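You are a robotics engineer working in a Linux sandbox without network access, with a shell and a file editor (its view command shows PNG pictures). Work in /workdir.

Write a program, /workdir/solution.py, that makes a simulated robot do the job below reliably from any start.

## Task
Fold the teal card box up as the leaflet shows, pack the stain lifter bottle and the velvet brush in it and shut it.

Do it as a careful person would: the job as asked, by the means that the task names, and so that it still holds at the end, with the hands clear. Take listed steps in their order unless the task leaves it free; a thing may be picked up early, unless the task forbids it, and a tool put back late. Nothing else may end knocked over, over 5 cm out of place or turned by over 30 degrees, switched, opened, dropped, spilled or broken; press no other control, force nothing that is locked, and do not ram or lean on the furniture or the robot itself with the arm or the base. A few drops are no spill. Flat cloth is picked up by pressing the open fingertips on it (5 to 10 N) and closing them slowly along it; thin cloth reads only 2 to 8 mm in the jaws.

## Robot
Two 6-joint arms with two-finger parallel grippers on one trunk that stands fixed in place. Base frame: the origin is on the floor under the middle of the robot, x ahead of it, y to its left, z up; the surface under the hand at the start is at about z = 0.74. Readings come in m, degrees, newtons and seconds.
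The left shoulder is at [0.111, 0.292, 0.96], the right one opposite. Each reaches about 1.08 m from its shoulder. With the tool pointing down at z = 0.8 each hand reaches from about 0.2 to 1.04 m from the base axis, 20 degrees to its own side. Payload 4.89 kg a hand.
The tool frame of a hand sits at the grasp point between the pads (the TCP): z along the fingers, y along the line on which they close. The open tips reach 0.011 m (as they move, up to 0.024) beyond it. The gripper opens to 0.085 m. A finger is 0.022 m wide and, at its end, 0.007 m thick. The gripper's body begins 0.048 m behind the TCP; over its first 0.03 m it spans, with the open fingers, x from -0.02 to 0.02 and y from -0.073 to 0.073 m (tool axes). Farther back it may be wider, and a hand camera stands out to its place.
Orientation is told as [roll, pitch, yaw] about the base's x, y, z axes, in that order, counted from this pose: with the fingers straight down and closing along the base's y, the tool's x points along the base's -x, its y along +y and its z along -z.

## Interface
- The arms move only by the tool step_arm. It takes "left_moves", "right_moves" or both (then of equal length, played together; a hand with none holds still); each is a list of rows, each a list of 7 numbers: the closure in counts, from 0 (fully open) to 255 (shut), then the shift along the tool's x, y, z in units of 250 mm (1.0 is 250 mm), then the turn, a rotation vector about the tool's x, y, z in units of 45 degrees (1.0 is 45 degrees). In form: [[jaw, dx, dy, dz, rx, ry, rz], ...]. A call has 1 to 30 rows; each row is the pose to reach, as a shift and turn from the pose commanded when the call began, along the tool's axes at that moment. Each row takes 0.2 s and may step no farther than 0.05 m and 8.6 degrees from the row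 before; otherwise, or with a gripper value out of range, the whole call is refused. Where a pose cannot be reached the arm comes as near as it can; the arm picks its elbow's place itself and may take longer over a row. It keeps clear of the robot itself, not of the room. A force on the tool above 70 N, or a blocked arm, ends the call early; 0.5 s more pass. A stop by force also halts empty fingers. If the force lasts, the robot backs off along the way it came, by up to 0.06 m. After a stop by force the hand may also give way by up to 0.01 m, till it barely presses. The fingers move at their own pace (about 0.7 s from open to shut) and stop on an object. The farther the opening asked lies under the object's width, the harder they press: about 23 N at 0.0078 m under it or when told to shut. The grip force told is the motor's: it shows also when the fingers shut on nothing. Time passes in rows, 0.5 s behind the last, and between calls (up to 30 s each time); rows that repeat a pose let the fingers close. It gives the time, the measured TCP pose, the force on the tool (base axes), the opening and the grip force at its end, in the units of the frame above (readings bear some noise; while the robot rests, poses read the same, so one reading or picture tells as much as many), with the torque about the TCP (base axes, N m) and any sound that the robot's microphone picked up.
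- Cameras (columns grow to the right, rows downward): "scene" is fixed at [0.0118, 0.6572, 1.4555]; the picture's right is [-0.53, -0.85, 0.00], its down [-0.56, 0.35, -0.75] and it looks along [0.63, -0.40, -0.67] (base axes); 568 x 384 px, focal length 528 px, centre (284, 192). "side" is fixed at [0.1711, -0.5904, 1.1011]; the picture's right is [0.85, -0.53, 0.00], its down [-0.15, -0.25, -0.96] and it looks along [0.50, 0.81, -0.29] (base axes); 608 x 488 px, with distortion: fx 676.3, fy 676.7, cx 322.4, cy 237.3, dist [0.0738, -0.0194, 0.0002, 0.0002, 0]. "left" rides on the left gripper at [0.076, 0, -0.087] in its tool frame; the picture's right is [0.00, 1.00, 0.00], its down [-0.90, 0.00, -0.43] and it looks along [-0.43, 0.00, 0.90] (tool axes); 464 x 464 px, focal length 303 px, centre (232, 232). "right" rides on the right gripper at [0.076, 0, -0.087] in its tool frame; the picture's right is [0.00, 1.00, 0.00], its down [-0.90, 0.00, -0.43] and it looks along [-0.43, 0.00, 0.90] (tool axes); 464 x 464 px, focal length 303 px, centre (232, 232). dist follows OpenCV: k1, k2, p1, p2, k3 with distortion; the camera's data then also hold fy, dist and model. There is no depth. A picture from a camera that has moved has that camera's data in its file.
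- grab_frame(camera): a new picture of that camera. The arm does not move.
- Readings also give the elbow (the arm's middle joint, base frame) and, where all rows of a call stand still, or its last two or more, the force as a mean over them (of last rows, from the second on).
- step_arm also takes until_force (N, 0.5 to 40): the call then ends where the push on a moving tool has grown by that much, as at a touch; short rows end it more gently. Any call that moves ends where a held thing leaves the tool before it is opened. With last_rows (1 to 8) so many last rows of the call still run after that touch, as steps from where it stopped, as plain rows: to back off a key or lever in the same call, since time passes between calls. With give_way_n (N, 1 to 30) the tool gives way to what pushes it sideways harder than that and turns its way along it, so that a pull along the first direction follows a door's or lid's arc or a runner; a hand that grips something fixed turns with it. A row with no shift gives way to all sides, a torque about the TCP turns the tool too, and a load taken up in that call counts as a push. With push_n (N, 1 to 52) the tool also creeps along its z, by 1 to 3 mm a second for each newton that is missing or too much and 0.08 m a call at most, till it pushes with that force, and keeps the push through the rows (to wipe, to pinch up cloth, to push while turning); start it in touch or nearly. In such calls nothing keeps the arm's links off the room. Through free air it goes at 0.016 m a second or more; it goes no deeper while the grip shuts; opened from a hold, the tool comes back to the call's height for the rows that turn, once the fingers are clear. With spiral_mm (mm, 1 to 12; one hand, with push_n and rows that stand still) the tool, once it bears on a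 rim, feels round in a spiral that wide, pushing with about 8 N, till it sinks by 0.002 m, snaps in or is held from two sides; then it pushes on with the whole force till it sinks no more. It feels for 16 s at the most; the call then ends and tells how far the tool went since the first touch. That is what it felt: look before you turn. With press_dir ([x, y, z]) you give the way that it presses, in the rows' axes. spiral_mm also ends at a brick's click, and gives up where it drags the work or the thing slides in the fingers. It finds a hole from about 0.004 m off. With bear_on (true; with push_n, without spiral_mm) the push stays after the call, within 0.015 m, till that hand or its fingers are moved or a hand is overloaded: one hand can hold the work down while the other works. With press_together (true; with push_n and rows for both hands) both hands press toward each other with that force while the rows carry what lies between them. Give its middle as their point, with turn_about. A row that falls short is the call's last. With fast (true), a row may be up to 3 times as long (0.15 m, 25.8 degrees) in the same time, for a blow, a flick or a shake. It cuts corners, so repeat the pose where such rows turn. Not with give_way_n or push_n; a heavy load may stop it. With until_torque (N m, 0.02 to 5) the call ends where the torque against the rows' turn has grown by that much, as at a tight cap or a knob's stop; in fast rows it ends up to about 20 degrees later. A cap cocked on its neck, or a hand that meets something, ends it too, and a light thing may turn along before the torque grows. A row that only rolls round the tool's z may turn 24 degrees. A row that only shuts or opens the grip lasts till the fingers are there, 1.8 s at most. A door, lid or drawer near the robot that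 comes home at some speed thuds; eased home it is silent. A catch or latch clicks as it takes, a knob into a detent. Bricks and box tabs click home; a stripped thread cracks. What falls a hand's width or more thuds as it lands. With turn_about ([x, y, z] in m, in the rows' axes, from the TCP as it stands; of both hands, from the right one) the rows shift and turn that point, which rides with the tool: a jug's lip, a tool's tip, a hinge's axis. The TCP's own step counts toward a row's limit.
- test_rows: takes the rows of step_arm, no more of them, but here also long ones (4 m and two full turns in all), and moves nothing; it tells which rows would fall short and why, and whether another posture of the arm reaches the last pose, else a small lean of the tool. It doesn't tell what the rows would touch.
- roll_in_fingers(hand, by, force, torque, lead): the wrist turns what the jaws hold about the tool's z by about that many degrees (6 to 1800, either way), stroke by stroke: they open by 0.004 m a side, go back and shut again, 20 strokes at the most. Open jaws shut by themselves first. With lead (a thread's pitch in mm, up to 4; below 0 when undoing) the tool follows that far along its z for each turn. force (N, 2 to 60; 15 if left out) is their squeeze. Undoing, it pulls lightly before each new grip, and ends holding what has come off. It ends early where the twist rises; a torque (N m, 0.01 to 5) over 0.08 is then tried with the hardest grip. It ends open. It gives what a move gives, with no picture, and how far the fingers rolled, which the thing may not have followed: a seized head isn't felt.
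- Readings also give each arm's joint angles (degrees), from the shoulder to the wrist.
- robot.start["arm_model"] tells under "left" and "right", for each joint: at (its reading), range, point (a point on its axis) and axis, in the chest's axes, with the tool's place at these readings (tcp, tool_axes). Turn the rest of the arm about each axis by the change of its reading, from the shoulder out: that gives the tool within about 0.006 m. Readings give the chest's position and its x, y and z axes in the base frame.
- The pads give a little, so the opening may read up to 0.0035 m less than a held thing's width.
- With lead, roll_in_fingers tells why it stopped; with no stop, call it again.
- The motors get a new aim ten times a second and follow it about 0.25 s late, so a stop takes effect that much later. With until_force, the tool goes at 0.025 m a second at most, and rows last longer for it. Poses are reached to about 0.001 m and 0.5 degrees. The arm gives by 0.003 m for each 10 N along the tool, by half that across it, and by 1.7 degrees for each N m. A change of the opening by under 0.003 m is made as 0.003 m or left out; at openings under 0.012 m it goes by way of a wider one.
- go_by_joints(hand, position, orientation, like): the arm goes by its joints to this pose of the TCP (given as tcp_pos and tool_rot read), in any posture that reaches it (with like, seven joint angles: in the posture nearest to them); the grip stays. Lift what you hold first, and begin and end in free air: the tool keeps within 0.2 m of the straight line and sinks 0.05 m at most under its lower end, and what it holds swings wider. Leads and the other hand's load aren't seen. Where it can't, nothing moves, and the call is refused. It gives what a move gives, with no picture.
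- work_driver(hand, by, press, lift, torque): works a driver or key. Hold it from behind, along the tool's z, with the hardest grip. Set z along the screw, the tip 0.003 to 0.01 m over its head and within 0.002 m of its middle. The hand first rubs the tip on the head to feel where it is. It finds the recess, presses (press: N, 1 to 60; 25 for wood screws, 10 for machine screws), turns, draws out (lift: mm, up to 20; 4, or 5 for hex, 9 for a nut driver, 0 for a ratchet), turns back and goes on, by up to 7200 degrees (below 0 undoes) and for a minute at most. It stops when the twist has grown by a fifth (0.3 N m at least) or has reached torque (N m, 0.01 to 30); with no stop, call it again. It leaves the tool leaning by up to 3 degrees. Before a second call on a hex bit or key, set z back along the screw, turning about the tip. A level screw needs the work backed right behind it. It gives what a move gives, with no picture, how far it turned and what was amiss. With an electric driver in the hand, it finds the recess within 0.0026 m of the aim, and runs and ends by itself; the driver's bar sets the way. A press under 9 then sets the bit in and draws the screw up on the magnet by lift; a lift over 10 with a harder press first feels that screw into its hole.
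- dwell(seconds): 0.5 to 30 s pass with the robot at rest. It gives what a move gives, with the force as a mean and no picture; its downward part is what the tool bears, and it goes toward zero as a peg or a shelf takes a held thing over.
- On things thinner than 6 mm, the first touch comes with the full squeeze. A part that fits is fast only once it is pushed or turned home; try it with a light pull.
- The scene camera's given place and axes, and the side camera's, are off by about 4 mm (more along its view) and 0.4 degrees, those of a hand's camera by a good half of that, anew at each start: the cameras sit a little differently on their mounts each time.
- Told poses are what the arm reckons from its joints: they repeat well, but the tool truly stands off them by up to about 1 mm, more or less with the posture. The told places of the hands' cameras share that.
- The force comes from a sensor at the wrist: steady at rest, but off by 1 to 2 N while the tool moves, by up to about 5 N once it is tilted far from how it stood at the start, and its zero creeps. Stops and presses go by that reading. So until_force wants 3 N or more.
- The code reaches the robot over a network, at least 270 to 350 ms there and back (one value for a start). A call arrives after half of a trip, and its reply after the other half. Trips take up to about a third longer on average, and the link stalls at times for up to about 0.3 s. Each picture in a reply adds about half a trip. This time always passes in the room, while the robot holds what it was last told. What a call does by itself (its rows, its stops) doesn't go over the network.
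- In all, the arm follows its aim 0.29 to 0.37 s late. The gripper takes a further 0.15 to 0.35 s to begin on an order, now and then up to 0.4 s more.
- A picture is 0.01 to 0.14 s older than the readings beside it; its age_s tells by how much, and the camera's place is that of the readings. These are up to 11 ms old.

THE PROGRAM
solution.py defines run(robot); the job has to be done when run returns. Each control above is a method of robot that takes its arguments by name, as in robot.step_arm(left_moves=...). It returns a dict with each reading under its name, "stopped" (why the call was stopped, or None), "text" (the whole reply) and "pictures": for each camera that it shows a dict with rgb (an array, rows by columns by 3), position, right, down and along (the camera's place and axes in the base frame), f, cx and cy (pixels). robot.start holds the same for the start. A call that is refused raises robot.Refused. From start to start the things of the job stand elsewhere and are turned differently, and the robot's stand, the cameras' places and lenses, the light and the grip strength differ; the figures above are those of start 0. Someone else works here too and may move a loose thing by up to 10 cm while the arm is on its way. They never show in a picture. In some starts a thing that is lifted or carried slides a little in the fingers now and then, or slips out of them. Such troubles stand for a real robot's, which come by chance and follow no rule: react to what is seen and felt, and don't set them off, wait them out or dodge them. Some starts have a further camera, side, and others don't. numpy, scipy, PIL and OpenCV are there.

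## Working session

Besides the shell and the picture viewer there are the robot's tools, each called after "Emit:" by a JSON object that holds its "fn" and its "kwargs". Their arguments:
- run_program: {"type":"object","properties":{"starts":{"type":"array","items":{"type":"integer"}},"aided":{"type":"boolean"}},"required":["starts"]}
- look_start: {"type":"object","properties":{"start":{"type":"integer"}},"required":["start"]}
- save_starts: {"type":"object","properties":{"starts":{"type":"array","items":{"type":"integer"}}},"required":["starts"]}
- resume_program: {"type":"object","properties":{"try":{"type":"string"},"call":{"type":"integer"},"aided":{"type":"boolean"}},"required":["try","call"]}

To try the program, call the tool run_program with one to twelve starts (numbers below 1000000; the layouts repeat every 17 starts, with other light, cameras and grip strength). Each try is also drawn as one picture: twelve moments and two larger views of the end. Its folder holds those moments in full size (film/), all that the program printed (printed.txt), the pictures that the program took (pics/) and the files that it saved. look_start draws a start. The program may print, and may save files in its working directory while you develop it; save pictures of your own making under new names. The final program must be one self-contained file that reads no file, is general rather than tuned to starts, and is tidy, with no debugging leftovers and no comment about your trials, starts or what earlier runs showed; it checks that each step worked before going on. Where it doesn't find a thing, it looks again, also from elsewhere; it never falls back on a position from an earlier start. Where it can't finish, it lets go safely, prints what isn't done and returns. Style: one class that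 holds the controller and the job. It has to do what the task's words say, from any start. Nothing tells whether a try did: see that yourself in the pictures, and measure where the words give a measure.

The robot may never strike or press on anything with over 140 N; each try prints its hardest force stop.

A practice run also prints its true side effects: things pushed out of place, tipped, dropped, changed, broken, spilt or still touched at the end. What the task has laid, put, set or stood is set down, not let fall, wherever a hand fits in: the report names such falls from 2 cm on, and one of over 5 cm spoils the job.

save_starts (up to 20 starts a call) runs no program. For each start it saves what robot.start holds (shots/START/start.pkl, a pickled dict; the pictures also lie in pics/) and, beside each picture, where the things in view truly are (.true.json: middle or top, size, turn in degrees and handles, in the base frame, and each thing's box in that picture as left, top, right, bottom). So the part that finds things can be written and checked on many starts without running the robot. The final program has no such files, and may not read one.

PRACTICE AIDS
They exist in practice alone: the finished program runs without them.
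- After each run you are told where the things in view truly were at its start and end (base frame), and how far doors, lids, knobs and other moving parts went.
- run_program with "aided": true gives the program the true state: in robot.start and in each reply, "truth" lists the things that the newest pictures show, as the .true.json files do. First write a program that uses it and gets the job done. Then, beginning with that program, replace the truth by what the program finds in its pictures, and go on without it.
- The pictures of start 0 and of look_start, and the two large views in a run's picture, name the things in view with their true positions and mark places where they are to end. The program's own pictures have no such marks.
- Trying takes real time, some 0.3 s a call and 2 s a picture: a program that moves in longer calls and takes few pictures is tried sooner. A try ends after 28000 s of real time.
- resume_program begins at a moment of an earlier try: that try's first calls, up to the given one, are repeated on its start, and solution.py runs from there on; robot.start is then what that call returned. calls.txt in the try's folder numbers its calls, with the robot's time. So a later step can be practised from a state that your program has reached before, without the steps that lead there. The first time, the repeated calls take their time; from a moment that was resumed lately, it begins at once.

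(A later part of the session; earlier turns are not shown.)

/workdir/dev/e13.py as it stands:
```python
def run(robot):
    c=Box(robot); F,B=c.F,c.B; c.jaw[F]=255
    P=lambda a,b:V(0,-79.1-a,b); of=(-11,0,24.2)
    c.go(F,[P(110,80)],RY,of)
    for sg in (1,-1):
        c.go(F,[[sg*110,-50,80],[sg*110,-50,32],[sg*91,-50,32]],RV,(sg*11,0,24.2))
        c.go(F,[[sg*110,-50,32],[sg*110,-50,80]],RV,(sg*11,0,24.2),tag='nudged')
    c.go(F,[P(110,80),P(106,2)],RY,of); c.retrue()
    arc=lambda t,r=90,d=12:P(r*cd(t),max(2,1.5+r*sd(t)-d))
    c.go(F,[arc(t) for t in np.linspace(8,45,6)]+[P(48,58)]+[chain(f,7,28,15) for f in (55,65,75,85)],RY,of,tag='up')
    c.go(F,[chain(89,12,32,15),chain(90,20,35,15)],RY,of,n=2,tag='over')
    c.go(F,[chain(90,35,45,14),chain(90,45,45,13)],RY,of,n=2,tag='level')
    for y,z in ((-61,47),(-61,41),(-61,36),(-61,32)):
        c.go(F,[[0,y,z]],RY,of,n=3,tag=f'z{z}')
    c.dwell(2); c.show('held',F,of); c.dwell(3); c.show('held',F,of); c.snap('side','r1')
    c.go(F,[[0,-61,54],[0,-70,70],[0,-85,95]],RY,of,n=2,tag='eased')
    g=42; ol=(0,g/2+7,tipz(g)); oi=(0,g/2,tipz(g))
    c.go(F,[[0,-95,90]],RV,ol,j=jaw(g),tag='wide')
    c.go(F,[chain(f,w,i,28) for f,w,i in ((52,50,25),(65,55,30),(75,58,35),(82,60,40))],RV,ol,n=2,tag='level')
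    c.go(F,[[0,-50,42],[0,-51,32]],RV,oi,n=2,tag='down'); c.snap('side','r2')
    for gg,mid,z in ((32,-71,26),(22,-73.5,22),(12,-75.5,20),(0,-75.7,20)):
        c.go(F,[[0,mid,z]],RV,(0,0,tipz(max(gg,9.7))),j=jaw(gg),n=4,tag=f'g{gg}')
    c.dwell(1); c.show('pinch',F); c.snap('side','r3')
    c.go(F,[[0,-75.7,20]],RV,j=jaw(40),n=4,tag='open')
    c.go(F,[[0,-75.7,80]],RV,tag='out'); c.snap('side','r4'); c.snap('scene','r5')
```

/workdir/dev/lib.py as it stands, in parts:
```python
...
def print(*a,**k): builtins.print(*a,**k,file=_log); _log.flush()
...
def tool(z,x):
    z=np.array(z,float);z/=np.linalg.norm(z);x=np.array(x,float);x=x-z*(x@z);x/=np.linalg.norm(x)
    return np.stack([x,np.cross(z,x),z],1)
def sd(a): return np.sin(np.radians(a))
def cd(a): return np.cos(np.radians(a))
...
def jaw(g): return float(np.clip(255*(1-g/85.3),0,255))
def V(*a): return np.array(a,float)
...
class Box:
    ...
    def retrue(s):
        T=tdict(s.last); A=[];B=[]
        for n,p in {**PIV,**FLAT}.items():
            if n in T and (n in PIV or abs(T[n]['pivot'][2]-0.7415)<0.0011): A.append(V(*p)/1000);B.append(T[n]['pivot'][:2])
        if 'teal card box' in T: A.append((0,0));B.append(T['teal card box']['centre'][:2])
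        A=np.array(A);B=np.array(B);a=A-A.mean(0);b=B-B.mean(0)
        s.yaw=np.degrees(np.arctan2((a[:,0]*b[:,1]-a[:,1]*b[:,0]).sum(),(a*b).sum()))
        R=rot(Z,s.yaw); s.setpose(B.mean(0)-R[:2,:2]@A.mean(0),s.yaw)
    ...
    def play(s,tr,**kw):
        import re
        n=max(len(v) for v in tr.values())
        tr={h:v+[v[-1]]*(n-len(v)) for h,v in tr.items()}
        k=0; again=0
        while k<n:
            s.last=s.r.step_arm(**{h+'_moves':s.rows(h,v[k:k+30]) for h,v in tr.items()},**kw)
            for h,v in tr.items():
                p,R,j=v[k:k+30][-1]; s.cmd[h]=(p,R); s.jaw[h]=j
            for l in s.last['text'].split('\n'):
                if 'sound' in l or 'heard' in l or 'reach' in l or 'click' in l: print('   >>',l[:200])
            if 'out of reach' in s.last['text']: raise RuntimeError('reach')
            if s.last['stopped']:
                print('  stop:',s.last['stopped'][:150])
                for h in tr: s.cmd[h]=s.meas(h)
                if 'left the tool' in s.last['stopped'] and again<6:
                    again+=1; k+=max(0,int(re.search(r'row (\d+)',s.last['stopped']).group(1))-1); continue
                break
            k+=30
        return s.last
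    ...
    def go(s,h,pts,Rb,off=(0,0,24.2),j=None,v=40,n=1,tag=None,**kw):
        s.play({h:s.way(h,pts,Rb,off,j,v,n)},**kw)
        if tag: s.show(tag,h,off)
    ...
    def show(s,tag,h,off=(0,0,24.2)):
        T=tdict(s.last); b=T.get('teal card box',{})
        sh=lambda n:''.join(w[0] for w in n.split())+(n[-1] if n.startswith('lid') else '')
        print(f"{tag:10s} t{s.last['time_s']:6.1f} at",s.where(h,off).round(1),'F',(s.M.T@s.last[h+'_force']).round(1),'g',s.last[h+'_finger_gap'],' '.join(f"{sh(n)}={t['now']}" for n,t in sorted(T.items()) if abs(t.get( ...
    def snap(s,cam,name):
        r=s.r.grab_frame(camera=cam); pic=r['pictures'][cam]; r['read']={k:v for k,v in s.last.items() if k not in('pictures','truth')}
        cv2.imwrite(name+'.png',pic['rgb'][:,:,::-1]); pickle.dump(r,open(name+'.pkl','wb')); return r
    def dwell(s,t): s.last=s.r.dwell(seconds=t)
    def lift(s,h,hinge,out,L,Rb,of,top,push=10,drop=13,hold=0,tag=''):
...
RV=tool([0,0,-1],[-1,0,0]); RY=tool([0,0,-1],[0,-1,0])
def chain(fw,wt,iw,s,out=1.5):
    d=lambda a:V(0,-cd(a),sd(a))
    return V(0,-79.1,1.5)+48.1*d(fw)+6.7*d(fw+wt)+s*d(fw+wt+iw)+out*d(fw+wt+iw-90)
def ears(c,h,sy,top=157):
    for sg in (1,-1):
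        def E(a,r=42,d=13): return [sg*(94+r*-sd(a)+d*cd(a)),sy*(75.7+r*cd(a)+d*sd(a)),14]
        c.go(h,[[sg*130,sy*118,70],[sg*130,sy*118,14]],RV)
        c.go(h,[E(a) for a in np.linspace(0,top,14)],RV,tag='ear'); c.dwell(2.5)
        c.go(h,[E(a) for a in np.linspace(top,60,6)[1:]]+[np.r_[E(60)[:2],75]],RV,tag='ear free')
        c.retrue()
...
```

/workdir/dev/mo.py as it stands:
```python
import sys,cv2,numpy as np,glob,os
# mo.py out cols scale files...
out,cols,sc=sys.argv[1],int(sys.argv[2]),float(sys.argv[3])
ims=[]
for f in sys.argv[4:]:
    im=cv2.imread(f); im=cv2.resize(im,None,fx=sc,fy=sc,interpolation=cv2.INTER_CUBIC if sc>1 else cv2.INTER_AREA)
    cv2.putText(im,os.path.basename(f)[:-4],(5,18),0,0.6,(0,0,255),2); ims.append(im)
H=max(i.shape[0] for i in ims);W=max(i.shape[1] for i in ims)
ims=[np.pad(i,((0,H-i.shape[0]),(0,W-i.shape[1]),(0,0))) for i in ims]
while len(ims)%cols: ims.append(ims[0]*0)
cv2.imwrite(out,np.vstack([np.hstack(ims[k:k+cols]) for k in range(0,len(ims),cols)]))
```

```bash
cd /workdir; python3 - <<'E'
s=open('dev/e13.py').read()
a=s.index("    c.go(F,[arc(t) for t in np.linspace(8,45,6)]"); b=s.index("    for y,z in ((-61,47)")
s=s[:a]+'''    c.go(F,[arc(t) for t in np.linspace(8,100,16)],RY,of,tag='up'); c.dwell(2)
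    c.go(F,[arc(t) for t in np.linspace(100,50,5)[1:]]+[P(70,70),P(70,52)],RY,of,tag='fw free')
    c.go(F,[[0,-128,52],[0,-117,56],[0,-105,61],[0,-89,66],[0,-72,66.5]],RY,of,v=8,tag='up')
    c.go(F,[[0,-65,62]],RY,of,n=3,tag='over')
    c.go(F,[[0,-61,57]],RY,of,n=3,tag='over')
    c.go(F,[[0,-60,52]],RY,of,n=3,tag='level')
'''+s[b:]
s=s.replace("((-61,47),(-61,41),(-61,36),(-61,32))","((-60,46),(-60,40),(-60,34))")
open('dev/e13.py','w').write(s)
E
cat dev/lib.py dev/e13.py > solution.py
```

```text
(no output)
```

Emit:
{"fn": "resume_program", "kwargs": {"try": "014_start4", "call": 32, "aided": true}}

```text
start 4: the program ran to its end; ended at 156 s after 35 calls; force stops 0; side effects: care box is still touched; picture: runs/021_start4/film.png
truly, at the start (base frame, m): teal card box middle [0.632, 0.276, 0.741], turned -175.0 degrees; stain lifter bottle middle [0.557, 0.537, 0.75], turned 8.0 degrees; teal card box inside top [0.632, 0.274, 0.743], turned -175.0 degrees; velvet brush middle [0.729, -0.105, 0.751], turned 94.0 degrees; teal card box right front ear middle [0.507, 0.369, 0.741], turned to -0.0 degrees (shut 90.0, open 0.0); teal card box inner wall middle [0.617, 0.433, 0.741], turned to 0.0 degrees (shut 90.0, open 0.0); teal card box wall top middle [0.62, 0.406, 0.741], turned to -0.0 degrees (shut 90.0, open 0.0); teal card box front wall middle [0.622, 0.379, 0.741], turned to -0.0 degrees (shut 90.0, open 0.0); teal card box lid flap middle [0.66, -0.018, 0.741], turned to 0.0 degrees (shut 90.0, open 0.0); scrap tray middle [0.535, 0.715, 0.755], turned -90.0 degrees; teal card box right lid wing middle [0.546, 0.063, 0.741], turned to 0.0 degrees (shut 90.0, open 0.0); teal card box right side middle [0.517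, 0.265, 0.741], turned to 0.0 degrees (shut 90.0, open 0.0); teal card box lid middle [0.651, 0.075, 0.741], turned to 0.0 degrees (shut 90.0, open 0.0); teal card box right back ear middle [0.527, 0.163, 0.741], turned to 0.0 degrees (shut 90.0, open 0.0); teal card box back wall middle [0.642, 0.173, 0.741], turned to -0.0 degrees (shut 90.0, open 0.0); teal card box left lid wing middle [0.756, 0.082, 0.741], turned to 0.0 degrees (shut 90.0, open 0.0)
truly, at the end (base frame, m): teal card box middle [0.618, 0.27, 0.741], turned -176.0 degrees; stain lifter bottle middle [0.557, 0.537, 0.75], turned 8.0 degrees; teal card box inside top [0.618, 0.268, 0.743], turned -176.0 degrees; velvet brush middle [0.729, -0.105, 0.751], turned 94.0 degrees; teal card box inner wall middle [0.612, 0.356, 0.8], turned to 36.2 degrees (shut 90.0, open 0.0); teal card box back wall middle [0.625, 0.167, 0.741], turned to 0.0 degrees (shut 90.0, open 0.0); teal card box wall top middle [0.61, 0.377, 0.783], turned to 56.3 degrees (shut 90.0, open 0.0); teal card box front wall middle [0.611, 0.363, 0.761], turned to 52.6 degrees (shut 90.0, open 0.0); teal card box right front ear middle [0.549, 0.341, 0.767], turned to 89.0 degrees (shut 90.0, open 0.0); teal card box left front ear middle [0.677, 0.351, 0.769], turned to 88.4 degrees (shut 90.0, open 0.0); teal card box right side middle [0.525, 0.263, 0.766], turned to 86.9 degrees (shut 90.0, open 0.0); teal card box left back ear middle [0.724, 0.175, 0.765], turned to -10.9 degrees (shut 90.0, open 0.0); teal card box left side middle [0.712, 0.277, 0.766], turned to 83.5 degrees (shut 90.0, open 0.0); teal card box right back ear middle [0.521, 0.162, 0.765], turned to -25.0 degrees (shut 90.0, open 0.0); teal card box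 lid middle [0.632, 0.069, 0.741], turned to -0.0 degrees (shut 90.0, open 0.0); teal card box right lid wing middle [0.527, 0.058, 0.742], turned to 0.1 degrees (shut 90.0, open 0.0)
truly, parts that move: teal card box right front ear turns from 90 (shut) to 0 (open) degrees: -0 at the start, -0 to 122.2 on the way, 89 at the end; teal card box inner wall turns from 90 (shut) to 0 (open) degrees: 0 at the start, 0 to 64.6 on the way, 36.2 at the end; teal card box wall top turns from 90 (shut) to 0 (open) degrees: -0 at the start, -0 to 96.8 on the way, 56.3 at the end; teal card box front wall turns from 90 (shut) to 0 (open) degrees: -0 at the start, -0 to 91.8 on the way, 52.6 at the end; teal card box lid flap turns from 90 (shut) to 0 (open) degrees: 0 at the start, 0 to 0 on the way, 0 at the end; teal card box right lid wing turns from 90 (shut) to 0 (open) degrees: 0 at the start, 0 to 0.1 on the way, 0.1 at the end; teal card box right side turns from 90 (shut) to 0 (open) degrees: 0 at the start, 0 to 91.9 on the way, 86.9 at the end; teal card box lid turns from 90 (shut) to 0 (open) degrees: 0 at the start, -0.5 to 0 on the way, -0 at the end
```

```bash
cd /workdir; D=$(dev/L); cut -c1-200 $D/log.txt | sed 's/lbe=[^ ]* //;s/rbe=[^ ]* //'
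```

```text
box [0.6178 0.2661 0.74  ] -176.42853470052646
nudged     t  91.9 at [110.4 -50.3  80. ] F [-0.6  0.7 -0.7] g 0.0 fw=0.8 lfe=91.3 ls=83.5 rfe=90.6 rs=82.7 wt=3.2 | [0.618, 0.266, 0.741] -176.0 0
nudged     t  96.3 at [-109.3  -50.1   80.6] F [-0.   0.7 -0.7] g 0.0 fw=0.8 lfe=91.3 ls=83.5 rfe=90.6 rs=86.9 wt=3.2 | [0.618, 0.267, 0.741] -176.0 0
up         t 104.1 at [  0.3 -63.3  78.6] F [ 0.2 -1.3  2.3] g 0.0 fw=84.5 iw=37.4 lfe=91.3 ls=83.5 rfe=90.6 rs=86.9 wt=11.6 | [0.618, 0.267, 0.741] -176.0 0
fw free    t 109.0 at [  -0.2 -148.7   51.9] F [-0.6  0.7 -0.4] g 0.0 fw=45.1 iw=21.9 lfe=91.3 ls=83.5 rfe=90.6 rs=86.9 wt=3.4 | [0.618, 0.267, 0.741] -176.0 0
up         t 112.5 at [  0.5 -72.8  66.4] F [-0.6 -4.   0.3] g 0.0 fw=90.6 iw=25.4 lfe=91.2 ls=83.5 rfe=90.9 rs=86.9 wt=7.4 | [0.618, 0.267, 0.741] -176.0 0
over       t 114.0 at [  0.5 -67.   63.5] F [-1.4 -7.   4. ] g 0.0 fw=91.6 iw=36.6 lfe=102.7 ls=83.2 rfe=117.5 rs=86.3 wt=15.4 | [0.618, 0.267, 0.741] -176.0 0
over       t 115.5 at [  0.7 -62.8  59.9] F [-2.5 -6.1  6.6] g 0.0 fw=91.8 iw=40.1 lfe=104.5 ls=83.1 rfe=122.2 rs=86.0 wt=29.5 | [0.618, 0.267, 0.741] -176.0 0
level      t 117.1 at [  1.2 -60.3  55.8] F [-0.6 -3.5  6.9] g 0.0 fw=91.8 iw=40.1 lfe=104.5 ls=83.0 rfe=122.2 rs=85.8 wt=44.3 | [0.618, 0.267, 0.741] -176.0 0
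z46        t 118.6 at [  1.  -59.6  54.1] F [-4.  -2.2 18.2] g 0.0 fw=91.7 iw=36.5 lfe=102.8 ls=83.1 rfe=118.3 rs=85.8 wt=52.8 | [0.618, 0.267, 0.741] -176.0 0
z40        t 120.1 at [  1.1 -59.4  53.7] F [-7.5 -2.9 30.9] g 0.0 fw=91.7 iw=33.3 lfe=103.2 ls=83.5 rfe=117.8 rs=85.7 wt=56.1 | [0.618, 0.267, 0.741] -176.0 0
z34        t 121.6 at [  1.2 -59.1  52.1] F [-10.4   0.7  41.2] g 0.0 fw=91.0 iw=20.8 lfe=104.2 ls=86.0 rfe=105.1 rs=86.1 wt=69.9 | [0.618, 0.267, 0.741] -177.0 0
held       t 124.4 at [  1.4 -59.6  49.9] F [-8.9  1.  37.4] g 0.0 fw=90.1 iw=14.7 lfe=100.1 ls=91.5 rfe=99.9 rs=91.4 wt=90.8 | [0.618, 0.267, 0.741] -177.0 0
held       t 128.2 at [  1.5 -59.5  49.8] F [-7.1  0.1 36.6] g 0.0 fw=90.1 iw=14.7 lfe=99.9 ls=91.6 rfe=99.7 rs=91.6 wt=91.4 | [0.618, 0.267, 0.741] -177.0 0
eased      t 130.8 at [  0.6 -85.2  95.4] F [-0.3  0.6 -0.5] g 0.0 fw=52.5 iw=20.6 lfe=91.3 ls=83.5 rfe=90.7 rs=86.9 wt=52.7 | [0.618, 0.267, 0.741] -177.0 0
wide       t 134.1 at [ -0.1 -94.6  90. ] F [-0.2  0.3  0.1] g 0.0413 fw=52.5 iw=20.6 lfe=91.3 ls=83.5 rfe=90.7 rs=86.9 wt=52.7 | [0.618, 0.267, 0.741] -177.0 0
level      t 136.7 at [  0.8 -52.1  55.1] F [-0.6 -1.1  2.4] g 0.0416 fw=80.1 iw=26.7 lfe=96.1 ls=84.3 rfe=90.7 rs=86.9 wt=69.7 | [0.618, 0.267, 0.741] -177.0 0
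down       t 138.4 at [  0.4 -50.6  32.8] F [-0.8  0.9  4. ] g 0.0416 fw=90.0 iw=36.1 lfe=92.6 ls=89.3 rfe=92.6 rs=89.3 wt=90.7 | [0.618, 0.267, 0.741] -177.0 0
g32        t 140.5 at [  0.7 -70.2  27.6] F [-0.7  1.2  4.2] g 0.0325 fw=88.1 iw=41.4 lfe=89.7 ls=90.0 rfe=89.7 rs=90.0 wt=96.5 | [0.618, 0.267, 0.741] -177.0 0
  stop: stopped in row 4 (left hand): the held thing left the tool; the commanded pose is now the measured one
g22        t 144.4 at [  0.2 -72.9  22.7] F [1.7 2.1 1.5] g 0.0231 fw=88.5 iw=55.8 lfe=89.5 ls=90.0 rfe=89.5 rs=90.0 wt=96.8 | [0.618, 0.269, 0.741] -176.0 0
g12        t 146.5 at [  0.1 -74.8  22.3] F [1.  2.  5.6] g 0.0192 fw=88.7 iw=63.5 lfe=89.5 ls=89.9 rfe=89.5 rs=89.9 wt=95.8 | [0.618, 0.269, 0.741] -176.0 0
g0         t 148.2 at [  0.1 -74.8  22.4] F [1.4 2.4 6.6] g 0.0192 fw=88.7 iw=64.0 lfe=89.5 ls=89.9 rfe=89.5 rs=89.9 wt=95.5 | [0.618, 0.269, 0.741] -176.0 0
pinch      t 150.0 at [  0.1 -74.8  22.7] F [0.5 2.3 8.9] g 0.0192 fw=88.7 iw=64.5 lfe=89.5 ls=89.9 rfe=89.5 rs=89.9 wt=95.1 | [0.618, 0.269, 0.741] -176.0 0
open       t 153.2 at [ -0.6 -75.4  20.6] F [-0.6  1.1  2. ] g 0.0399 fw=88.0 iw=53.4 lfe=89.5 ls=89.2 rfe=89.5 rs=89.4 wt=91.2 | [0.618, 0.269, 0.741] -176.0 0
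out        t 155.4 at [ -0.9 -75.8  80.3] F [-0.3  0.3 -0.3] g 0.0399 fw=52.6 iw=36.2 lfe=88.4 ls=83.5 rfe=89.0 rs=86.9 wt=56.3 | [0.618, 0.27, 0.741] -176.0 0
```

```bash
cd /workdir; grep -n "117.1" runs/021_start4/calls.txt; cat > dev/e14.py <<'E'
def run(robot):
    c=Box(robot); F,B=c.F,c.B; c.jaw[F]=255
    of=(-11,0,24.2); ot=(11,0,24.2)
    c.go(F,[[0,-54,54]],RY,ot,v=8,tag='slid')
    for z in (44,33,22,11):
        c.go(F,[[0,-53,z]],RY,ot,n=2,tag=f'z{z}')
    for y,z in ((-60,11),(-66,12),(-72,12),(-77,12),(-82,11)):
        c.go(F,[[0,y,z]],RY,ot,n=2,tag=f'y{y}')
    c.dwell(1); c.show('held',F,ot)
    c.go(F,[[0,-55,11]],RY,ot,n=4,tag='back')
    c.go(F,[[0,-50,80]],RY,ot,tag='out'); c.snap('side','r4'); c.snap('scene','r5')
E
cat dev/lib.py dev/e14.py > solution.py
```

```text
45:45 117.1 s step_arm
```

Emit:
{"fn": "resume_program", "kwargs": {"try": "021_start4", "call": 45, "aided": true}}

```text
start 4: the program ran to its end; ended at 137 s after 15 calls; force stops 1, the hardest at 70 N; side effects: care box is still touched; care box back is still touched; picture: runs/022_start4/film.png
truly, at the start (base frame, m): teal card box middle [0.632, 0.276, 0.741], turned -175.0 degrees; stain lifter bottle middle [0.557, 0.537, 0.75], turned 8.0 degrees; teal card box inside top [0.632, 0.274, 0.743], turned -175.0 degrees; velvet brush middle [0.729, -0.105, 0.751], turned 94.0 degrees; teal card box right front ear middle [0.507, 0.369, 0.741], turned to -0.0 degrees (shut 90.0, open 0.0); teal card box inner wall middle [0.617, 0.433, 0.741], turned to 0.0 degrees (shut 90.0, open 0.0); teal card box wall top middle [0.62, 0.406, 0.741], turned to -0.0 degrees (shut 90.0, open 0.0); teal card box front wall middle [0.622, 0.379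, 0.741], turned to -0.0 degrees (shut 90.0, open 0.0); teal card box lid flap middle [0.66, -0.018, 0.741], turned to 0.0 degrees (shut 90.0, open 0.0); scrap tray middle [0.535, 0.715, 0.755], turned -90.0 degrees; teal card box right lid wing middle [0.546, 0.063, 0.741], turned to 0.0 degrees (shut 90.0, open 0.0); teal card box right side middle [0.517, 0.265, 0.741], turned to 0.0 degrees (shut 90.0, open 0.0); teal card box lid middle [0.651, 0.075, 0.741], turned to 0.0 degrees (shut 90.0, open 0.0); teal card box right back ear middle [0.527, 0.163, 0.741], turned to 0.0 degrees (shut 90.0, open 0.0); teal card box back wall middle [0.642, 0.173, 0.741], turned to -0.0 degrees (shut 90.0, open 0.0); teal card box left lid wing middle [0.756, 0.082, 0.741], turned to 0.0 degrees (shut 90.0, open 0.0)
truly, at the end (base frame, m): teal card box middle [0.617, 0.3, 0.741], turned -176.0 degrees; stain lifter bottle middle [0.557, 0.537, 0.75], turned 8.0 degrees; teal card box inside top [0.617, 0.298, 0.743], turned -176.0 degrees; velvet brush middle [0.729, -0.105, 0.751], turned 94.0 degrees; teal card box back wall middle [0.624, 0.197, 0.741], turned to 0.0 degrees (shut 90.0, open 0.0); teal card box inner wall middle [0.61, 0.392, 0.802], turned to 56.9 degrees (shut 90.0, open 0.0); teal card box left back ear middle [0.723, 0.205, 0.765], turned to -10.9 degrees (shut 90.0, open 0.0); teal card box right back ear middle [0.52, 0.192, 0.765], turned to -25.1 degrees (shut 90.0, open 0.0); teal card box lid middle [0.632, 0.099, 0.741], turned to -0.0 degrees (shut 90.0, open 0.0); teal card box wall top middle [0.609, 0.408, 0.783], turned to 28.0 degrees (shut 90.0, open 0.0); teal card box front wall middle [0.61, 0.393, 0.761], turned to 52.5 degrees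 (shut 90.0, open 0.0); teal card box right side middle [0.524, 0.293, 0.766], turned to 86.9 degrees (shut 90.0, open 0.0); teal card box right front ear middle [0.548, 0.371, 0.767], turned to 88.7 degrees (shut 90.0, open 0.0); teal card box left front ear middle [0.676, 0.381, 0.769], turned to 88.6 degrees (shut 90.0, open 0.0); teal card box left side middle [0.711, 0.307, 0.766], turned to 83.5 degrees (shut 90.0, open 0.0); teal card box right lid wing middle [0.527, 0.088, 0.742], turned to 0.2 degrees (shut 90.0, open 0.0)
truly, parts that move: teal card box right front ear turns from 90 (shut) to 0 (open) degrees: -0 at the start, -0 to 122.2 on the way, 88.7 at the end; teal card box inner wall turns from 90 (shut) to 0 (open) degrees: 0 at the start, 0 to 99 on the way, 56.9 at the end; teal card box wall top turns from 90 (shut) to 0 (open) degrees: -0 at the start, -0 to 57.2 on the way, 28 at the end; teal card box front wall turns from 90 (shut) to 0 (open) degrees: -0 at the start, -0 to 91.8 on the way, 52.5 at the end; teal card box lid flap turns from 90 (shut) to 0 (open) degrees: 0 at the start, 0 to 0 on the way, 0 at the end; teal card box right lid wing turns from 90 (shut) to 0 (open) degrees: 0 at the start, 0 to 0.2 on the way, 0.2 at the end; teal card box right side turns from 90 (shut) to 0 (open) degrees: 0 at the start, 0 to 91.9 on the way, 86.9 at the end; teal card box lid turns from 90 (shut) to 0 (open) degrees: 0 at the start, -0.4 to 0 on the way, -0 at the end
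```

```bash
cd /workdir; D=$(dev/L); cut -c1-200 $D/log.txt | sed 's/lbe=[^ ]* //;s/rbe=[^ ]* //'
```

```text
box [0.618  0.2668 0.74  ] -176.445729567081
slid       t 118.8 at [  0.3 -55.3  54. ] F [-0.5 -3.5  6.8] g 0.0 fw=91.6 iw=37.8 lfe=101.9 ls=82.9 rfe=116.1 rs=85.7 wt=51.8 | [0.618, 0.267, 0.741] -176.0 0
z44        t 120.1 at [  0.2 -55.2  51.4] F [-5.5 -6.1 25.6] g 0.0 fw=91.6 iw=48.9 lfe=101.3 ls=83.5 rfe=115.8 rs=85.6 wt=48.1 | [0.618, 0.267, 0.741] -176.0 0
z33        t 121.4 at [  0.2 -54.9  50.5] F [-11.5  -6.3  49.9] g 0.0 fw=91.5 iw=47.4 lfe=101.4 ls=84.2 rfe=116.3 rs=86.7 wt=51.1 | [0.618, 0.267, 0.741] -176.0 0
  stop: stopped in row 2 (left hand): the force on the tool passed its limit at 70 N (the readings are from after the stop); the commanded pose is now the mea
z22        t 122.7 at [  2.5 -51.2  42.8] F [-1.   1.1  4.1] g 0.0 fw=89.6 iw=69.6 lfe=92.8 ls=84.2 rfe=94.1 rs=87.9 wt=48.2 | [0.618, 0.267, 0.741] -177.0 0
z11        t 124.0 at [ -0.  -53.3   9.7] F [-0.5  2.7  1.2] g 0.0 fw=88.3 iw=95.4 lfe=89.4 ls=86.7 rfe=89.4 rs=86.9 wt=57.2 | [0.619, 0.268, 0.741] -176.0 0
y-60       t 125.3 at [ -0.2 -60.    8.5] F [-0.8  4.  -0.9] g 0.0 fw=88.1 iw=96.2 lfe=89.4 ls=86.7 rfe=89.4 rs=86.9 wt=54.8 | [0.618, 0.276, 0.741] -176.0 0
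y-66       t 126.6 at [ -0.3 -66.1  10.1] F [-0.5  3.4 -0.3] g 0.0 fw=87.7 iw=94.9 lfe=89.3 ls=86.7 rfe=89.3 rs=86.8 wt=51.5 | [0.618, 0.285, 0.741] -176.0 0
y-72       t 127.9 at [ -0.1 -72.5  10. ] F [-0.6  3.9 -0.4] g 0.0 fw=87.5 iw=95.1 lfe=89.3 ls=86.8 rfe=89.3 rs=86.8 wt=50.4 | [0.617, 0.291, 0.741] -176.0 0
y-77       t 129.3 at [ -0.3 -76.8  10. ] F [-0.6  4.2 -0.6] g 0.0 fw=87.3 iw=94.7 lfe=89.3 ls=86.8 rfe=89.3 rs=86.9 wt=49.1 | [0.617, 0.297, 0.741] -176.0 0
y-82       t 130.6 at [ -0.5 -82.    8.2] F [-0.5  4.6 -1.1] g 0.0 fw=87.7 iw=99.0 lfe=89.3 ls=86.9 rfe=89.3 rs=86.9 wt=47.8 | [0.617, 0.3, 0.742] -176.0 0
held       t 132.4 at [ -0.5 -82.1   8.2] F [-0.4  4.5 -1.1] g 0.0 fw=87.7 iw=99.0 lfe=89.3 ls=86.9 rfe=89.3 rs=87.0 wt=47.8 | [0.617, 0.3, 0.742] -176.0 0
back       t 134.9 at [  0.  -56.2  10.2] F [-0.5 -0.4 -0.5] g 0.0 fw=52.5 iw=56.9 lfe=88.6 ls=83.5 rfe=88.7 rs=86.9 wt=28.0 | [0.617, 0.3, 0.741] -176.0 0
out        t 136.2 at [ -0.9 -51.6  79.2] F [-0.3  0.3 -0.5] g 0.0 fw=52.5 iw=56.9 lfe=88.6 ls=83.5 rfe=88.7 rs=86.9 wt=28.0 | [0.617, 0.3, 0.741] -176.0 0
```

```bash
cd /workdir; grep -n "130.8" runs/021_start4/calls.txt; cat > dev/e14.py <<'E'
def run(robot):
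    c=Box(robot); F,B=c.F,c.B; c.jaw[F]=255
    of=(-11,0,24.2); ot=(11,0,24.2); RT=tool([0,-sd(10),-cd(10)],[0,-1,0])
    c.go(F,[[0,-76,95]]+[chain(f,w,i,46)+V(0,2,0) for f,w,i in ((52,52,20),(62,56,24),(72,62,27),(80,68,29))],RY,of,n=2,tag='level')
    for z in (44,33,22,12):
        c.go(F,[[0,-54,z]],RY if z>40 else RT,ot,n=2,tag=f'z{z}')
    for y,z in ((-60,11),(-66,12),(-72,12),(-77,12),(-82,11)):
        c.go(F,[[0,y,z]],RT,ot,n=2,tag=f'y{y}')
    c.dwell(1); c.show('held',F,ot)
    c.go(F,[[0,-55,11]],RT,ot,n=4,tag='back')
    c.go(F,[[0,-50,80]],RY,ot,tag='out'); c.snap('side','r4'); c.snap('scene','r5')
E
cat dev/lib.py dev/e14.py > solution.py
```

```text
52:52 130.8 s step_arm
```

Emit:
{"fn": "resume_program", "kwargs": {"try": "021_start4", "call": 52, "aided": true}}

```text
start 4: the program ran to its end; ended at 152 s after 15 calls; force stops 0; side effects: care box is still touched; picture: runs/023_start4/film.png
truly, at the start (base frame, m): teal card box middle [0.632, 0.276, 0.741], turned -175.0 degrees; stain lifter bottle middle [0.557, 0.537, 0.75], turned 8.0 degrees; teal card box inside top [0.632, 0.274, 0.743], turned -175.0 degrees; velvet brush middle [0.729, -0.105, 0.751], turned 94.0 degrees; teal card box right front ear middle [0.507, 0.369, 0.741], turned to -0.0 degrees (shut 90.0, open 0.0); teal card box inner wall middle [0.617, 0.433, 0.741], turned to 0.0 degrees (shut 90.0, open 0.0); teal card box wall top middle [0.62, 0.406, 0.741], turned to -0.0 degrees (shut 90.0, open 0.0); teal card box front wall middle [0.622, 0.379, 0.741], turned to -0.0 degrees (shut 90.0, open 0.0); teal card box lid flap middle [0.66, -0.018, 0.741], turned to 0.0 degrees (shut 90.0, open 0.0); scrap tray middle [0.535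, 0.715, 0.755], turned -90.0 degrees; teal card box right lid wing middle [0.546, 0.063, 0.741], turned to 0.0 degrees (shut 90.0, open 0.0); teal card box right side middle [0.517, 0.265, 0.741], turned to 0.0 degrees (shut 90.0, open 0.0); teal card box lid middle [0.651, 0.075, 0.741], turned to 0.0 degrees (shut 90.0, open 0.0); teal card box right back ear middle [0.527, 0.163, 0.741], turned to 0.0 degrees (shut 90.0, open 0.0); teal card box back wall middle [0.642, 0.173, 0.741], turned to -0.0 degrees (shut 90.0, open 0.0); teal card box left lid wing middle [0.756, 0.082, 0.741], turned to 0.0 degrees (shut 90.0, open 0.0)
truly, at the end (base frame, m): teal card box middle [0.618, 0.271, 0.741], turned -177.0 degrees; stain lifter bottle middle [0.557, 0.537, 0.75], turned 8.0 degrees; teal card box inside top [0.618, 0.269, 0.743], turned -177.0 degrees; velvet brush middle [0.729, -0.105, 0.751], turned 94.0 degrees; teal card box back wall middle [0.624, 0.168, 0.742], turned to 0.4 degrees (shut 90.0, open 0.0); teal card box wall top middle [0.613, 0.347, 0.79], turned to 76.1 degrees (shut 90.0, open 0.0); teal card box inner wall middle [0.614, 0.343, 0.767], turned to 102.8 degrees (shut 90.0, open 0.0); teal card box front wall middle [0.613, 0.35, 0.766], turned to 89.6 degrees (shut 90.0, open 0.0); teal card box right side middle [0.526, 0.265, 0.766], turned to 88.7 degrees (shut 90.0, open 0.0); teal card box left back ear middle [0.721, 0.174, 0.765], turned to -10.9 degrees (shut 90.0, open 0.0); teal card box right front ear middle [0.551, 0.343, 0.766], turned to 89.6 degrees (shut 90.0, open 0.0); teal card box left side middle [0.71, 0.276, 0.766], turned to 88.6 degrees (shut 90.0, open 0.0); teal card box right back ear middle [0.52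, 0.165, 0.765], turned to -25.1 degrees (shut 90.0, open 0.0); teal card box lid middle [0.63, 0.07, 0.742], turned to -0.5 degrees (shut 90.0, open 0.0); teal card box right lid wing middle [0.525, 0.061, 0.742], turned to 0.1 degrees (shut 90.0, open 0.0); teal card box left lid wing middle [0.735, 0.073, 0.742], turned to 0.1 degrees (shut 90.0, open 0.0)
truly, parts that move: teal card box right front ear turns from 90 (shut) to 0 (open) degrees: -0 at the start, -0 to 122.2 on the way, 89.6 at the end; teal card box inner wall turns from 90 (shut) to 0 (open) degrees: 0 at the start, 0 to 105.9 on the way, 102.8 at the end; teal card box wall top turns from 90 (shut) to 0 (open) degrees: -0 at the start, -0 to 91.4 on the way, 76.1 at the end; teal card box front wall turns from 90 (shut) to 0 (open) degrees: -0 at the start, -0 to 91.8 on the way, 89.6 at the end; teal card box lid flap turns from 90 (shut) to 0 (open) degrees: 0 at the start, 0 to 0 on the way, 0 at the end; teal card box right lid wing turns from 90 (shut) to 0 (open) degrees: 0 at the start, 0 to 0.1 on the way, 0.1 at the end; teal card box right side turns from 90 (shut) to 0 (open) degrees: 0 at the start, 0 to 91.6 on the way, 88.7 at the end; teal card box lid turns from 90 (shut) to 0 (open) degrees: 0 at the start, -0.5 to 0 on the way, -0.5 at the end
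```

```bash
cd /workdir; D=$(dev/L); cut -c1-200 $D/log.txt | sed 's/lbe=[^ ]* //;s/rbe=[^ ]* //'
```

```text
box [0.6185 0.267  0.74  ] -176.7398955600754
level      t 133.8 at [ -0.1 -33.4  56.3] F [-0.6 -0.1  1.6] g 0.0 fw=72.1 iw=29.8 lfe=94.3 ls=84.8 rfe=90.7 rs=86.9 wt=72.8 | [0.618, 0.267, 0.741] -177.0 0
z44        t 135.1 at [  0.2 -54.3  46.9] F [-2.2 -0.2  7.1] g 0.0 fw=72.7 iw=36.6 lfe=94.4 ls=90.6 rfe=90.9 rs=90.1 wt=78.0 | [0.618, 0.267, 0.741] -177.0 0
z33        t 136.4 at [  0.1 -53.3  41.6] F [-6.  -0.  20.1] g 0.0 fw=77.0 iw=62.4 lfe=95.8 ls=92.0 rfe=92.9 rs=91.0 wt=60.4 | [0.618, 0.267, 0.741] -177.0 0
z22        t 137.7 at [  1.4 -50.9  31.3] F [ 0.   6.6 11.7] g 0.0 fw=86.7 iw=96.3 lfe=95.8 ls=92.0 rfe=90.7 rs=87.8 wt=38.6 | [0.618, 0.267, 0.741] -177.0 0
z12        t 139.0 at [ -0.  -53.5  12.7] F [-0.8  0.9  2.2] g 0.0 fw=87.7 iw=78.8 lfe=89.4 ls=88.7 rfe=89.4 rs=88.8 wt=75.7 | [0.618, 0.267, 0.741] -177.0 0
y-60       t 140.3 at [  0.2 -59.7  10.6] F [-0.7  3.1  0.7] g 0.0 fw=88.4 iw=85.7 lfe=89.5 ls=88.8 rfe=89.5 rs=88.8 wt=77.7 | [0.618, 0.267, 0.741] -177.0 0
y-66       t 141.6 at [ -0.1 -63.5  10.8] F [1.2 9.3 0. ] g 0.0 fw=88.7 iw=87.9 lfe=89.5 ls=88.8 rfe=89.5 rs=88.8 wt=79.5 | [0.618, 0.267, 0.741] -177.0 0
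y-72       t 142.9 at [ -0.4 -67.1  11.5] F [ 0.3 14.4  0. ] g 0.0 fw=88.9 iw=94.6 lfe=89.5 ls=88.7 rfe=89.5 rs=88.8 wt=75.4 | [0.618, 0.269, 0.741] -177.0 0
y-77       t 144.2 at [ -0.5 -71.5  12.1] F [-1.7 16.   2.7] g 0.0 fw=89.5 iw=104.5 lfe=89.6 ls=88.7 rfe=89.6 rs=88.8 wt=70.3 | [0.618, 0.27, 0.741] -177.0 0
y-82       t 145.5 at [ -0.2 -75.9  11.2] F [-0.2 18.1  1.9] g 0.0 fw=89.8 iw=105.9 lfe=89.6 ls=88.6 rfe=89.6 rs=88.7 wt=74.4 | [0.618, 0.271, 0.741] -177.0 0
held       t 147.3 at [ -0.1 -76.2  11.1] F [-0.5 17.3  1.9] g 0.0 fw=89.7 iw=105.0 lfe=89.6 ls=88.6 rfe=89.6 rs=88.7 wt=75.3 | [0.618, 0.271, 0.741] -177.0 0
back       t 149.0 at [  0.1 -55.2  11. ] F [-0.5 -0.6  0.2] g 0.0 fw=89.6 iw=103.0 lfe=89.6 ls=88.6 rfe=89.6 rs=88.7 wt=75.9 | [0.618, 0.271, 0.741] -177.0 0
out        t 151.2 at [ -0.4 -50.1  80.2] F [-0.7 -0.  -0.5] g 0.0 fw=89.6 iw=102.8 lfe=89.6 ls=88.6 rfe=89.6 rs=88.7 wt=76.1 | [0.618, 0.271, 0.741] -177.0 0
```

```bash
cd /workdir; grep -n "151.2" runs/023_start4/calls.txt; cat > dev/e15.py <<'E'
def run(robot):
    c=Box(robot); F,B=c.F,c.B; c.jaw[F]=255
    c.go(F,[[0,-74,80],[0,-74,56]],RY)
    for z in (48,44,40,36):
        c.go(F,[[0,-74,z]],RY,n=2,tag=f'z{z}'); print(c.last['text'].split('time_s')[0], [k for k in c.last if 'left' not in k and 'right' not in k])
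    c.dwell(2); c.show('held',F)
    c.go(F,[[0,-74,80]],RY,n=3,tag='out'); c.dwell(10); c.show('later',F); c.snap('side','r4'); c.snap('scene','r5')
E
cat dev/lib.py dev/e15.py > solution.py
```

```text
65:65 151.2 s step_arm
```

Emit:
{"fn": "resume_program", "kwargs": {"try": "023_start4", "call": 65, "aided": true}}

```text
start 4: the program ran to its end; ended at 174 s after 10 calls; force stops 0; side effects: care box is still touched; picture: runs/024_start4/film.png
truly, at the start (base frame, m): teal card box middle [0.632, 0.276, 0.741], turned -175.0 degrees; stain lifter bottle middle [0.557, 0.537, 0.75], turned 8.0 degrees; teal card box inside top [0.632, 0.274, 0.743], turned -175.0 degrees; velvet brush middle [0.729, -0.105, 0.751], turned 94.0 degrees; teal card box right front ear middle [0.507, 0.369, 0.741], turned to -0.0 degrees (shut 90.0, open 0.0); teal card box inner wall middle [0.617, 0.433, 0.741], turned to 0.0 degrees (shut 90.0, open 0.0); teal card box wall top middle [0.62, 0.406, 0.741], turned to -0.0 degrees (shut 90.0, open 0.0); teal card box front wall middle [0.622, 0.379, 0.741], turned to -0.0 degrees (shut 90.0, open 0.0); teal card box lid flap middle [0.66, -0.018, 0.741], turned to 0.0 degrees (shut 90.0, open 0.0); scrap tray middle [0.535, 0.715, 0.755], turned -90.0 degrees; teal card box right lid wing middle [0.546, 0.063, 0.741], turned to 0.0 degrees (shut 90.0, open 0.0); teal card box right side middle [0.517, 0.265, 0.741], turned to 0.0 degrees (shut 90.0, open 0.0); teal card box lid middle [0.651, 0.075, 0.741], turned to 0.0 degrees (shut 90.0, open 0.0); teal card box right back ear middle [0.527, 0.163, 0.741], turned to 0.0 degrees (shut 90.0, open 0.0); teal card box back wall middle [0.642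, 0.173, 0.741], turned to -0.0 degrees (shut 90.0, open 0.0); teal card box left lid wing middle [0.756, 0.082, 0.741], turned to 0.0 degrees (shut 90.0, open 0.0)
truly, at the end (base frame, m): teal card box middle [0.618, 0.27, 0.741], turned -177.0 degrees; stain lifter bottle middle [0.557, 0.537, 0.75], turned 8.0 degrees; teal card box inside top [0.618, 0.269, 0.743], turned -177.0 degrees; velvet brush middle [0.729, -0.105, 0.751], turned 94.0 degrees; teal card box back wall middle [0.624, 0.167, 0.742], turned to 0.4 degrees (shut 90.0, open 0.0); teal card box wall top middle [0.613, 0.346, 0.79], turned to 90.3 degrees (shut 90.0, open 0.0); teal card box inner wall middle [0.614, 0.342, 0.766], turned to 88.9 degrees (shut 90.0, open 0.0); teal card box front wall middle [0.613, 0.35, 0.766], turned to 89.4 degrees (shut 90.0, open 0.0); teal card box right front ear middle [0.551, 0.342, 0.766], turned to 89.6 degrees (shut 90.0, open 0.0); teal card box right side middle [0.526, 0.265, 0.766], turned to 89.2 degrees (shut 90.0, open 0.0); teal card box left back ear middle [0.72, 0.174, 0.765], turned to -10.9 degrees (shut 90.0, open 0.0); teal card box left side middle [0.71, 0.276, 0.766], turned to 89.2 degrees (shut 90.0, open 0.0); teal card box right back ear middle [0.521, 0.164, 0.765], turned to -25.0 degrees (shut 90.0, open 0.0); teal card box lid middle [0.629, 0.069, 0.742], turned to -0.5 degrees (shut 90.0, open 0.0); teal card box right lid wing middle [0.524, 0.06, 0.742], turned to 0.1 degrees (shut 90.0, open 0.0); teal card box left lid wing middle [0.735, 0.072, 0.742], turned to 0.1 degrees (shut 90.0, open 0.0)
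truly, parts that move: teal card box right front ear turns from 90 (shut) to 0 (open) degrees: -0 at the start, -0 to 92.9 on the way, 89.6 at the end; teal card box inner wall turns from 90 (shut) to 0 (open) degrees: 0 at the start, 0 to 105.9 on the way, 88.9 at the end; teal card box wall top turns from 90 (shut) to 0 (open) degrees: -0 at the start, -0 to 90.4 on the way, 90.3 at the end; teal card box front wall turns from 90 (shut) to 0 (open) degrees: -0 at the start, -0 to 89.8 on the way, 89.4 at the end; teal card box lid flap turns from 90 (shut) to 0 (open) degrees: 0 at the start, 0 to 0 on the way, 0 at the end; teal card box right lid wing turns from 90 (shut) to 0 (open) degrees: 0 at the start, 0 to 0.1 on the way, 0.1 at the end; teal card box right side turns from 90 (shut) to 0 (open) degrees: 0 at the start, 0 to 91 on the way, 89.2 at the end; teal card box lid turns from 90 (shut) to 0 (open) degrees: 0 at the start, -0.5 to 0 on the way, -0.5 at the end
```

```bash
cd /workdir; D=$(dev/L); cut -c1-250 $D/log.txt | sed 's/lbe=[^ ]* //;s/rbe=[^ ]* //'; python3 dev/mo.py dev/a.png 2 1 $D/r?.png
```

```text
box [0.6176 0.2708 0.74  ] -176.64423013871848
   >> heard: click, click
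z48        t 153.9 at [  0.3 -73.7  51.3] F [-1.4  0.4  6.7] g 0.0 fw=89.5 iw=97.7 lfe=89.6 ls=88.8 rfe=89.6 rs=88.8 wt=81.4 | [0.618, 0.271, 0.741] -177.0 0
 ['stopped', 'text', 'time_s', 'chest position', 'chest axes', 'heard', 'truth', 'pictures']
z44        t 155.2 at [  0.4 -73.6  51. ] F [-3.4  0.1 15.4] g 0.0 fw=89.5 iw=97.1 lfe=89.6 ls=88.8 rfe=89.6 rs=88.8 wt=81.9 | [0.618, 0.271, 0.741] -177.0 0
 ['stopped', 'text', 'time_s', 'chest position', 'chest axes', 'truth', 'pictures']
z40        t 156.6 at [  0.5 -73.4  50.4] F [-5.7  0.8 25. ] g 0.0 fw=89.6 iw=91.7 lfe=89.6 ls=89.0 rfe=89.6 rs=89.0 wt=87.4 | [0.618, 0.271, 0.741] -177.0 0
 ['stopped', 'text', 'time_s', 'chest position', 'chest axes', 'truth', 'pictures']
z36        t 157.9 at [  0.5 -73.3  50. ] F [-7.4  0.6 32.6] g 0.0 fw=89.7 iw=89.1 lfe=89.6 ls=89.2 rfe=89.6 rs=89.2 wt=90.1 | [0.618, 0.271, 0.741] -177.0 0
 ['stopped', 'text', 'time_s', 'chest position', 'chest axes', 'truth', 'pictures']
held       t 160.7 at [  0.6 -73.1  50. ] F [-7.2  0.7 32.3] g 0.0 fw=89.7 iw=88.8 lfe=89.6 ls=89.2 rfe=89.6 rs=89.2 wt=90.4 | [0.618, 0.271, 0.741] -177.0 0
out        t 162.2 at [  0.4 -73.6  80. ] F [-0.2 -0.1 -0.4] g 0.0 fw=89.4 iw=88.8 lfe=89.6 ls=89.2 rfe=89.6 rs=89.2 wt=90.3 | [0.618, 0.271, 0.741] -177.0 0
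later      t 173.1 at [  0.5 -73.6  80.1] F [-0.3  0.1 -0.6] g 0.0 fw=89.4 iw=88.9 lfe=89.6 ls=89.2 rfe=89.6 rs=89.2 wt=90.3 | [0.618, 0.27, 0.741] -177.0 0
```

View /workdir/dev/a.png

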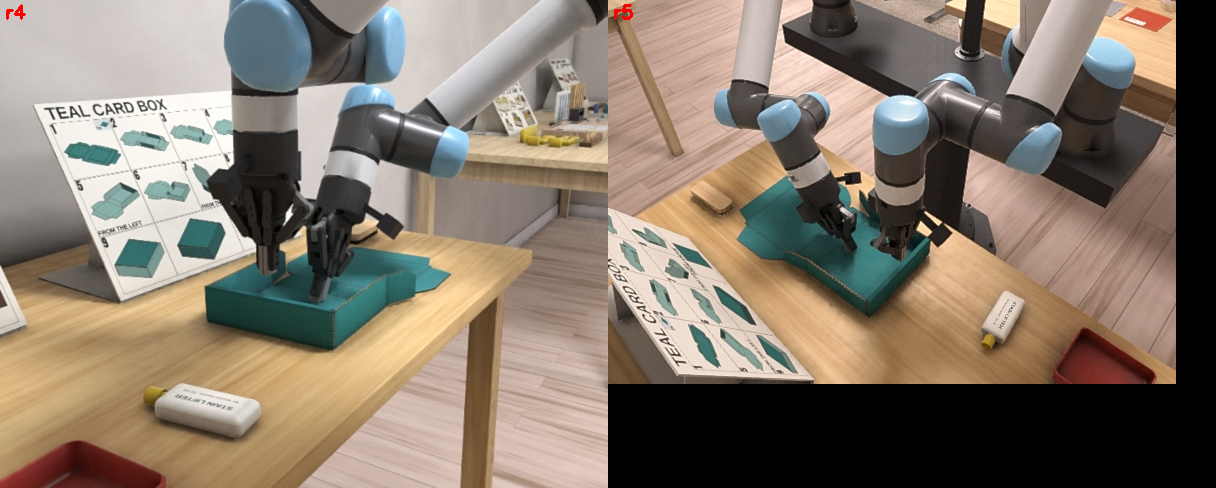

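```bash
cd /workdir; grep -n "173.1" runs/024_start4/calls.txt; python3 - <<'E'
s=open('dev/lib.py').read()
s=s.replace("c.go(h,[[sg*130,sy*118,70],[sg*130,sy*118,14]],RV)","c.go(h,[[sg*136,sy*118,70],[sg*136,sy*118,14]],RV)")
s=s.replace("if 'sound' in l or 'heard' in l or 'reach' in l or 'click' in l","if 'heard' in l or 'reach' in l")
s=s.replace("for n,t in sorted(T.items()) if abs(t.get('now',0))>0.7)","for n,t in sorted(T.items()) if abs(t.get('now',0))>0.7 and sh(n) not in HIDE)").replace("PIV={","HIDE=set()\nPIV={")
open('dev/lib.py','w').write(s)
E
cat > dev/e16.py <<'E'
def run(robot):
    c=Box(robot); F,B=c.F,c.B; c.jaw[F]=255; HIDE.update('fw iw wt lfe rfe'.split())
    RH=tool([0,-sd(30),-cd(30)],[-1,0,0]); RG=tool([0,sd(25),-cd(25)],[-1,0,0]); og=(0,-7,24.2)
    c.go(B,[[0,50,30]],RH,(0,7,24.2)); c.go(B,[[0,150,70]],RV)
    c.go(F,[[0,-15,70],[0,-15,6]],RG,og); c.go(F,[[0,-15,-6]],RG,og,n=3,tag='hold'); c.retrue()
    ears(c,B,1); c.snap('side','r0')
    c.go(B,[[100,150,75],[150,213,75]],RV)
    c.go(F,[[0,-15,70],[0,165,70],[0,165,6]],RG,og); c.go(F,[[0,165,-20]],RG,og,n=4,tag='hold'); c.retrue()
    c.lift(B,[87,215,0],[1,0,0],38.5,RV,(11,0,24.2),122,push=11,drop=11,hold=2); c.retrue()
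    c.go(B,[[110,280,65],[-110,280,65]],RV)
    c.lift(B,[-87,215,0],[-1,0,0],38.5,RV,(-11,0,24.2),122,push=11,drop=11,hold=2); c.retrue()
    RZ=tool([0,0,-1],[0,1,0])
    c.go(B,[[-110,280,65]],RV); c.go(B,[[0,320,65]],RZ,(-11,0,24.2))
    c.lift(B,[0,275.1,0],[0,1,0],38.4,RZ,(-11,0,24.2),176,push=11,drop=11,hold=3); c.retrue()
    c.snap('side','r1'); c.snap('scene','r2')
E
cat dev/lib.py dev/e16.py > solution.py
```

```text
73:73 173.1 s dwell
```

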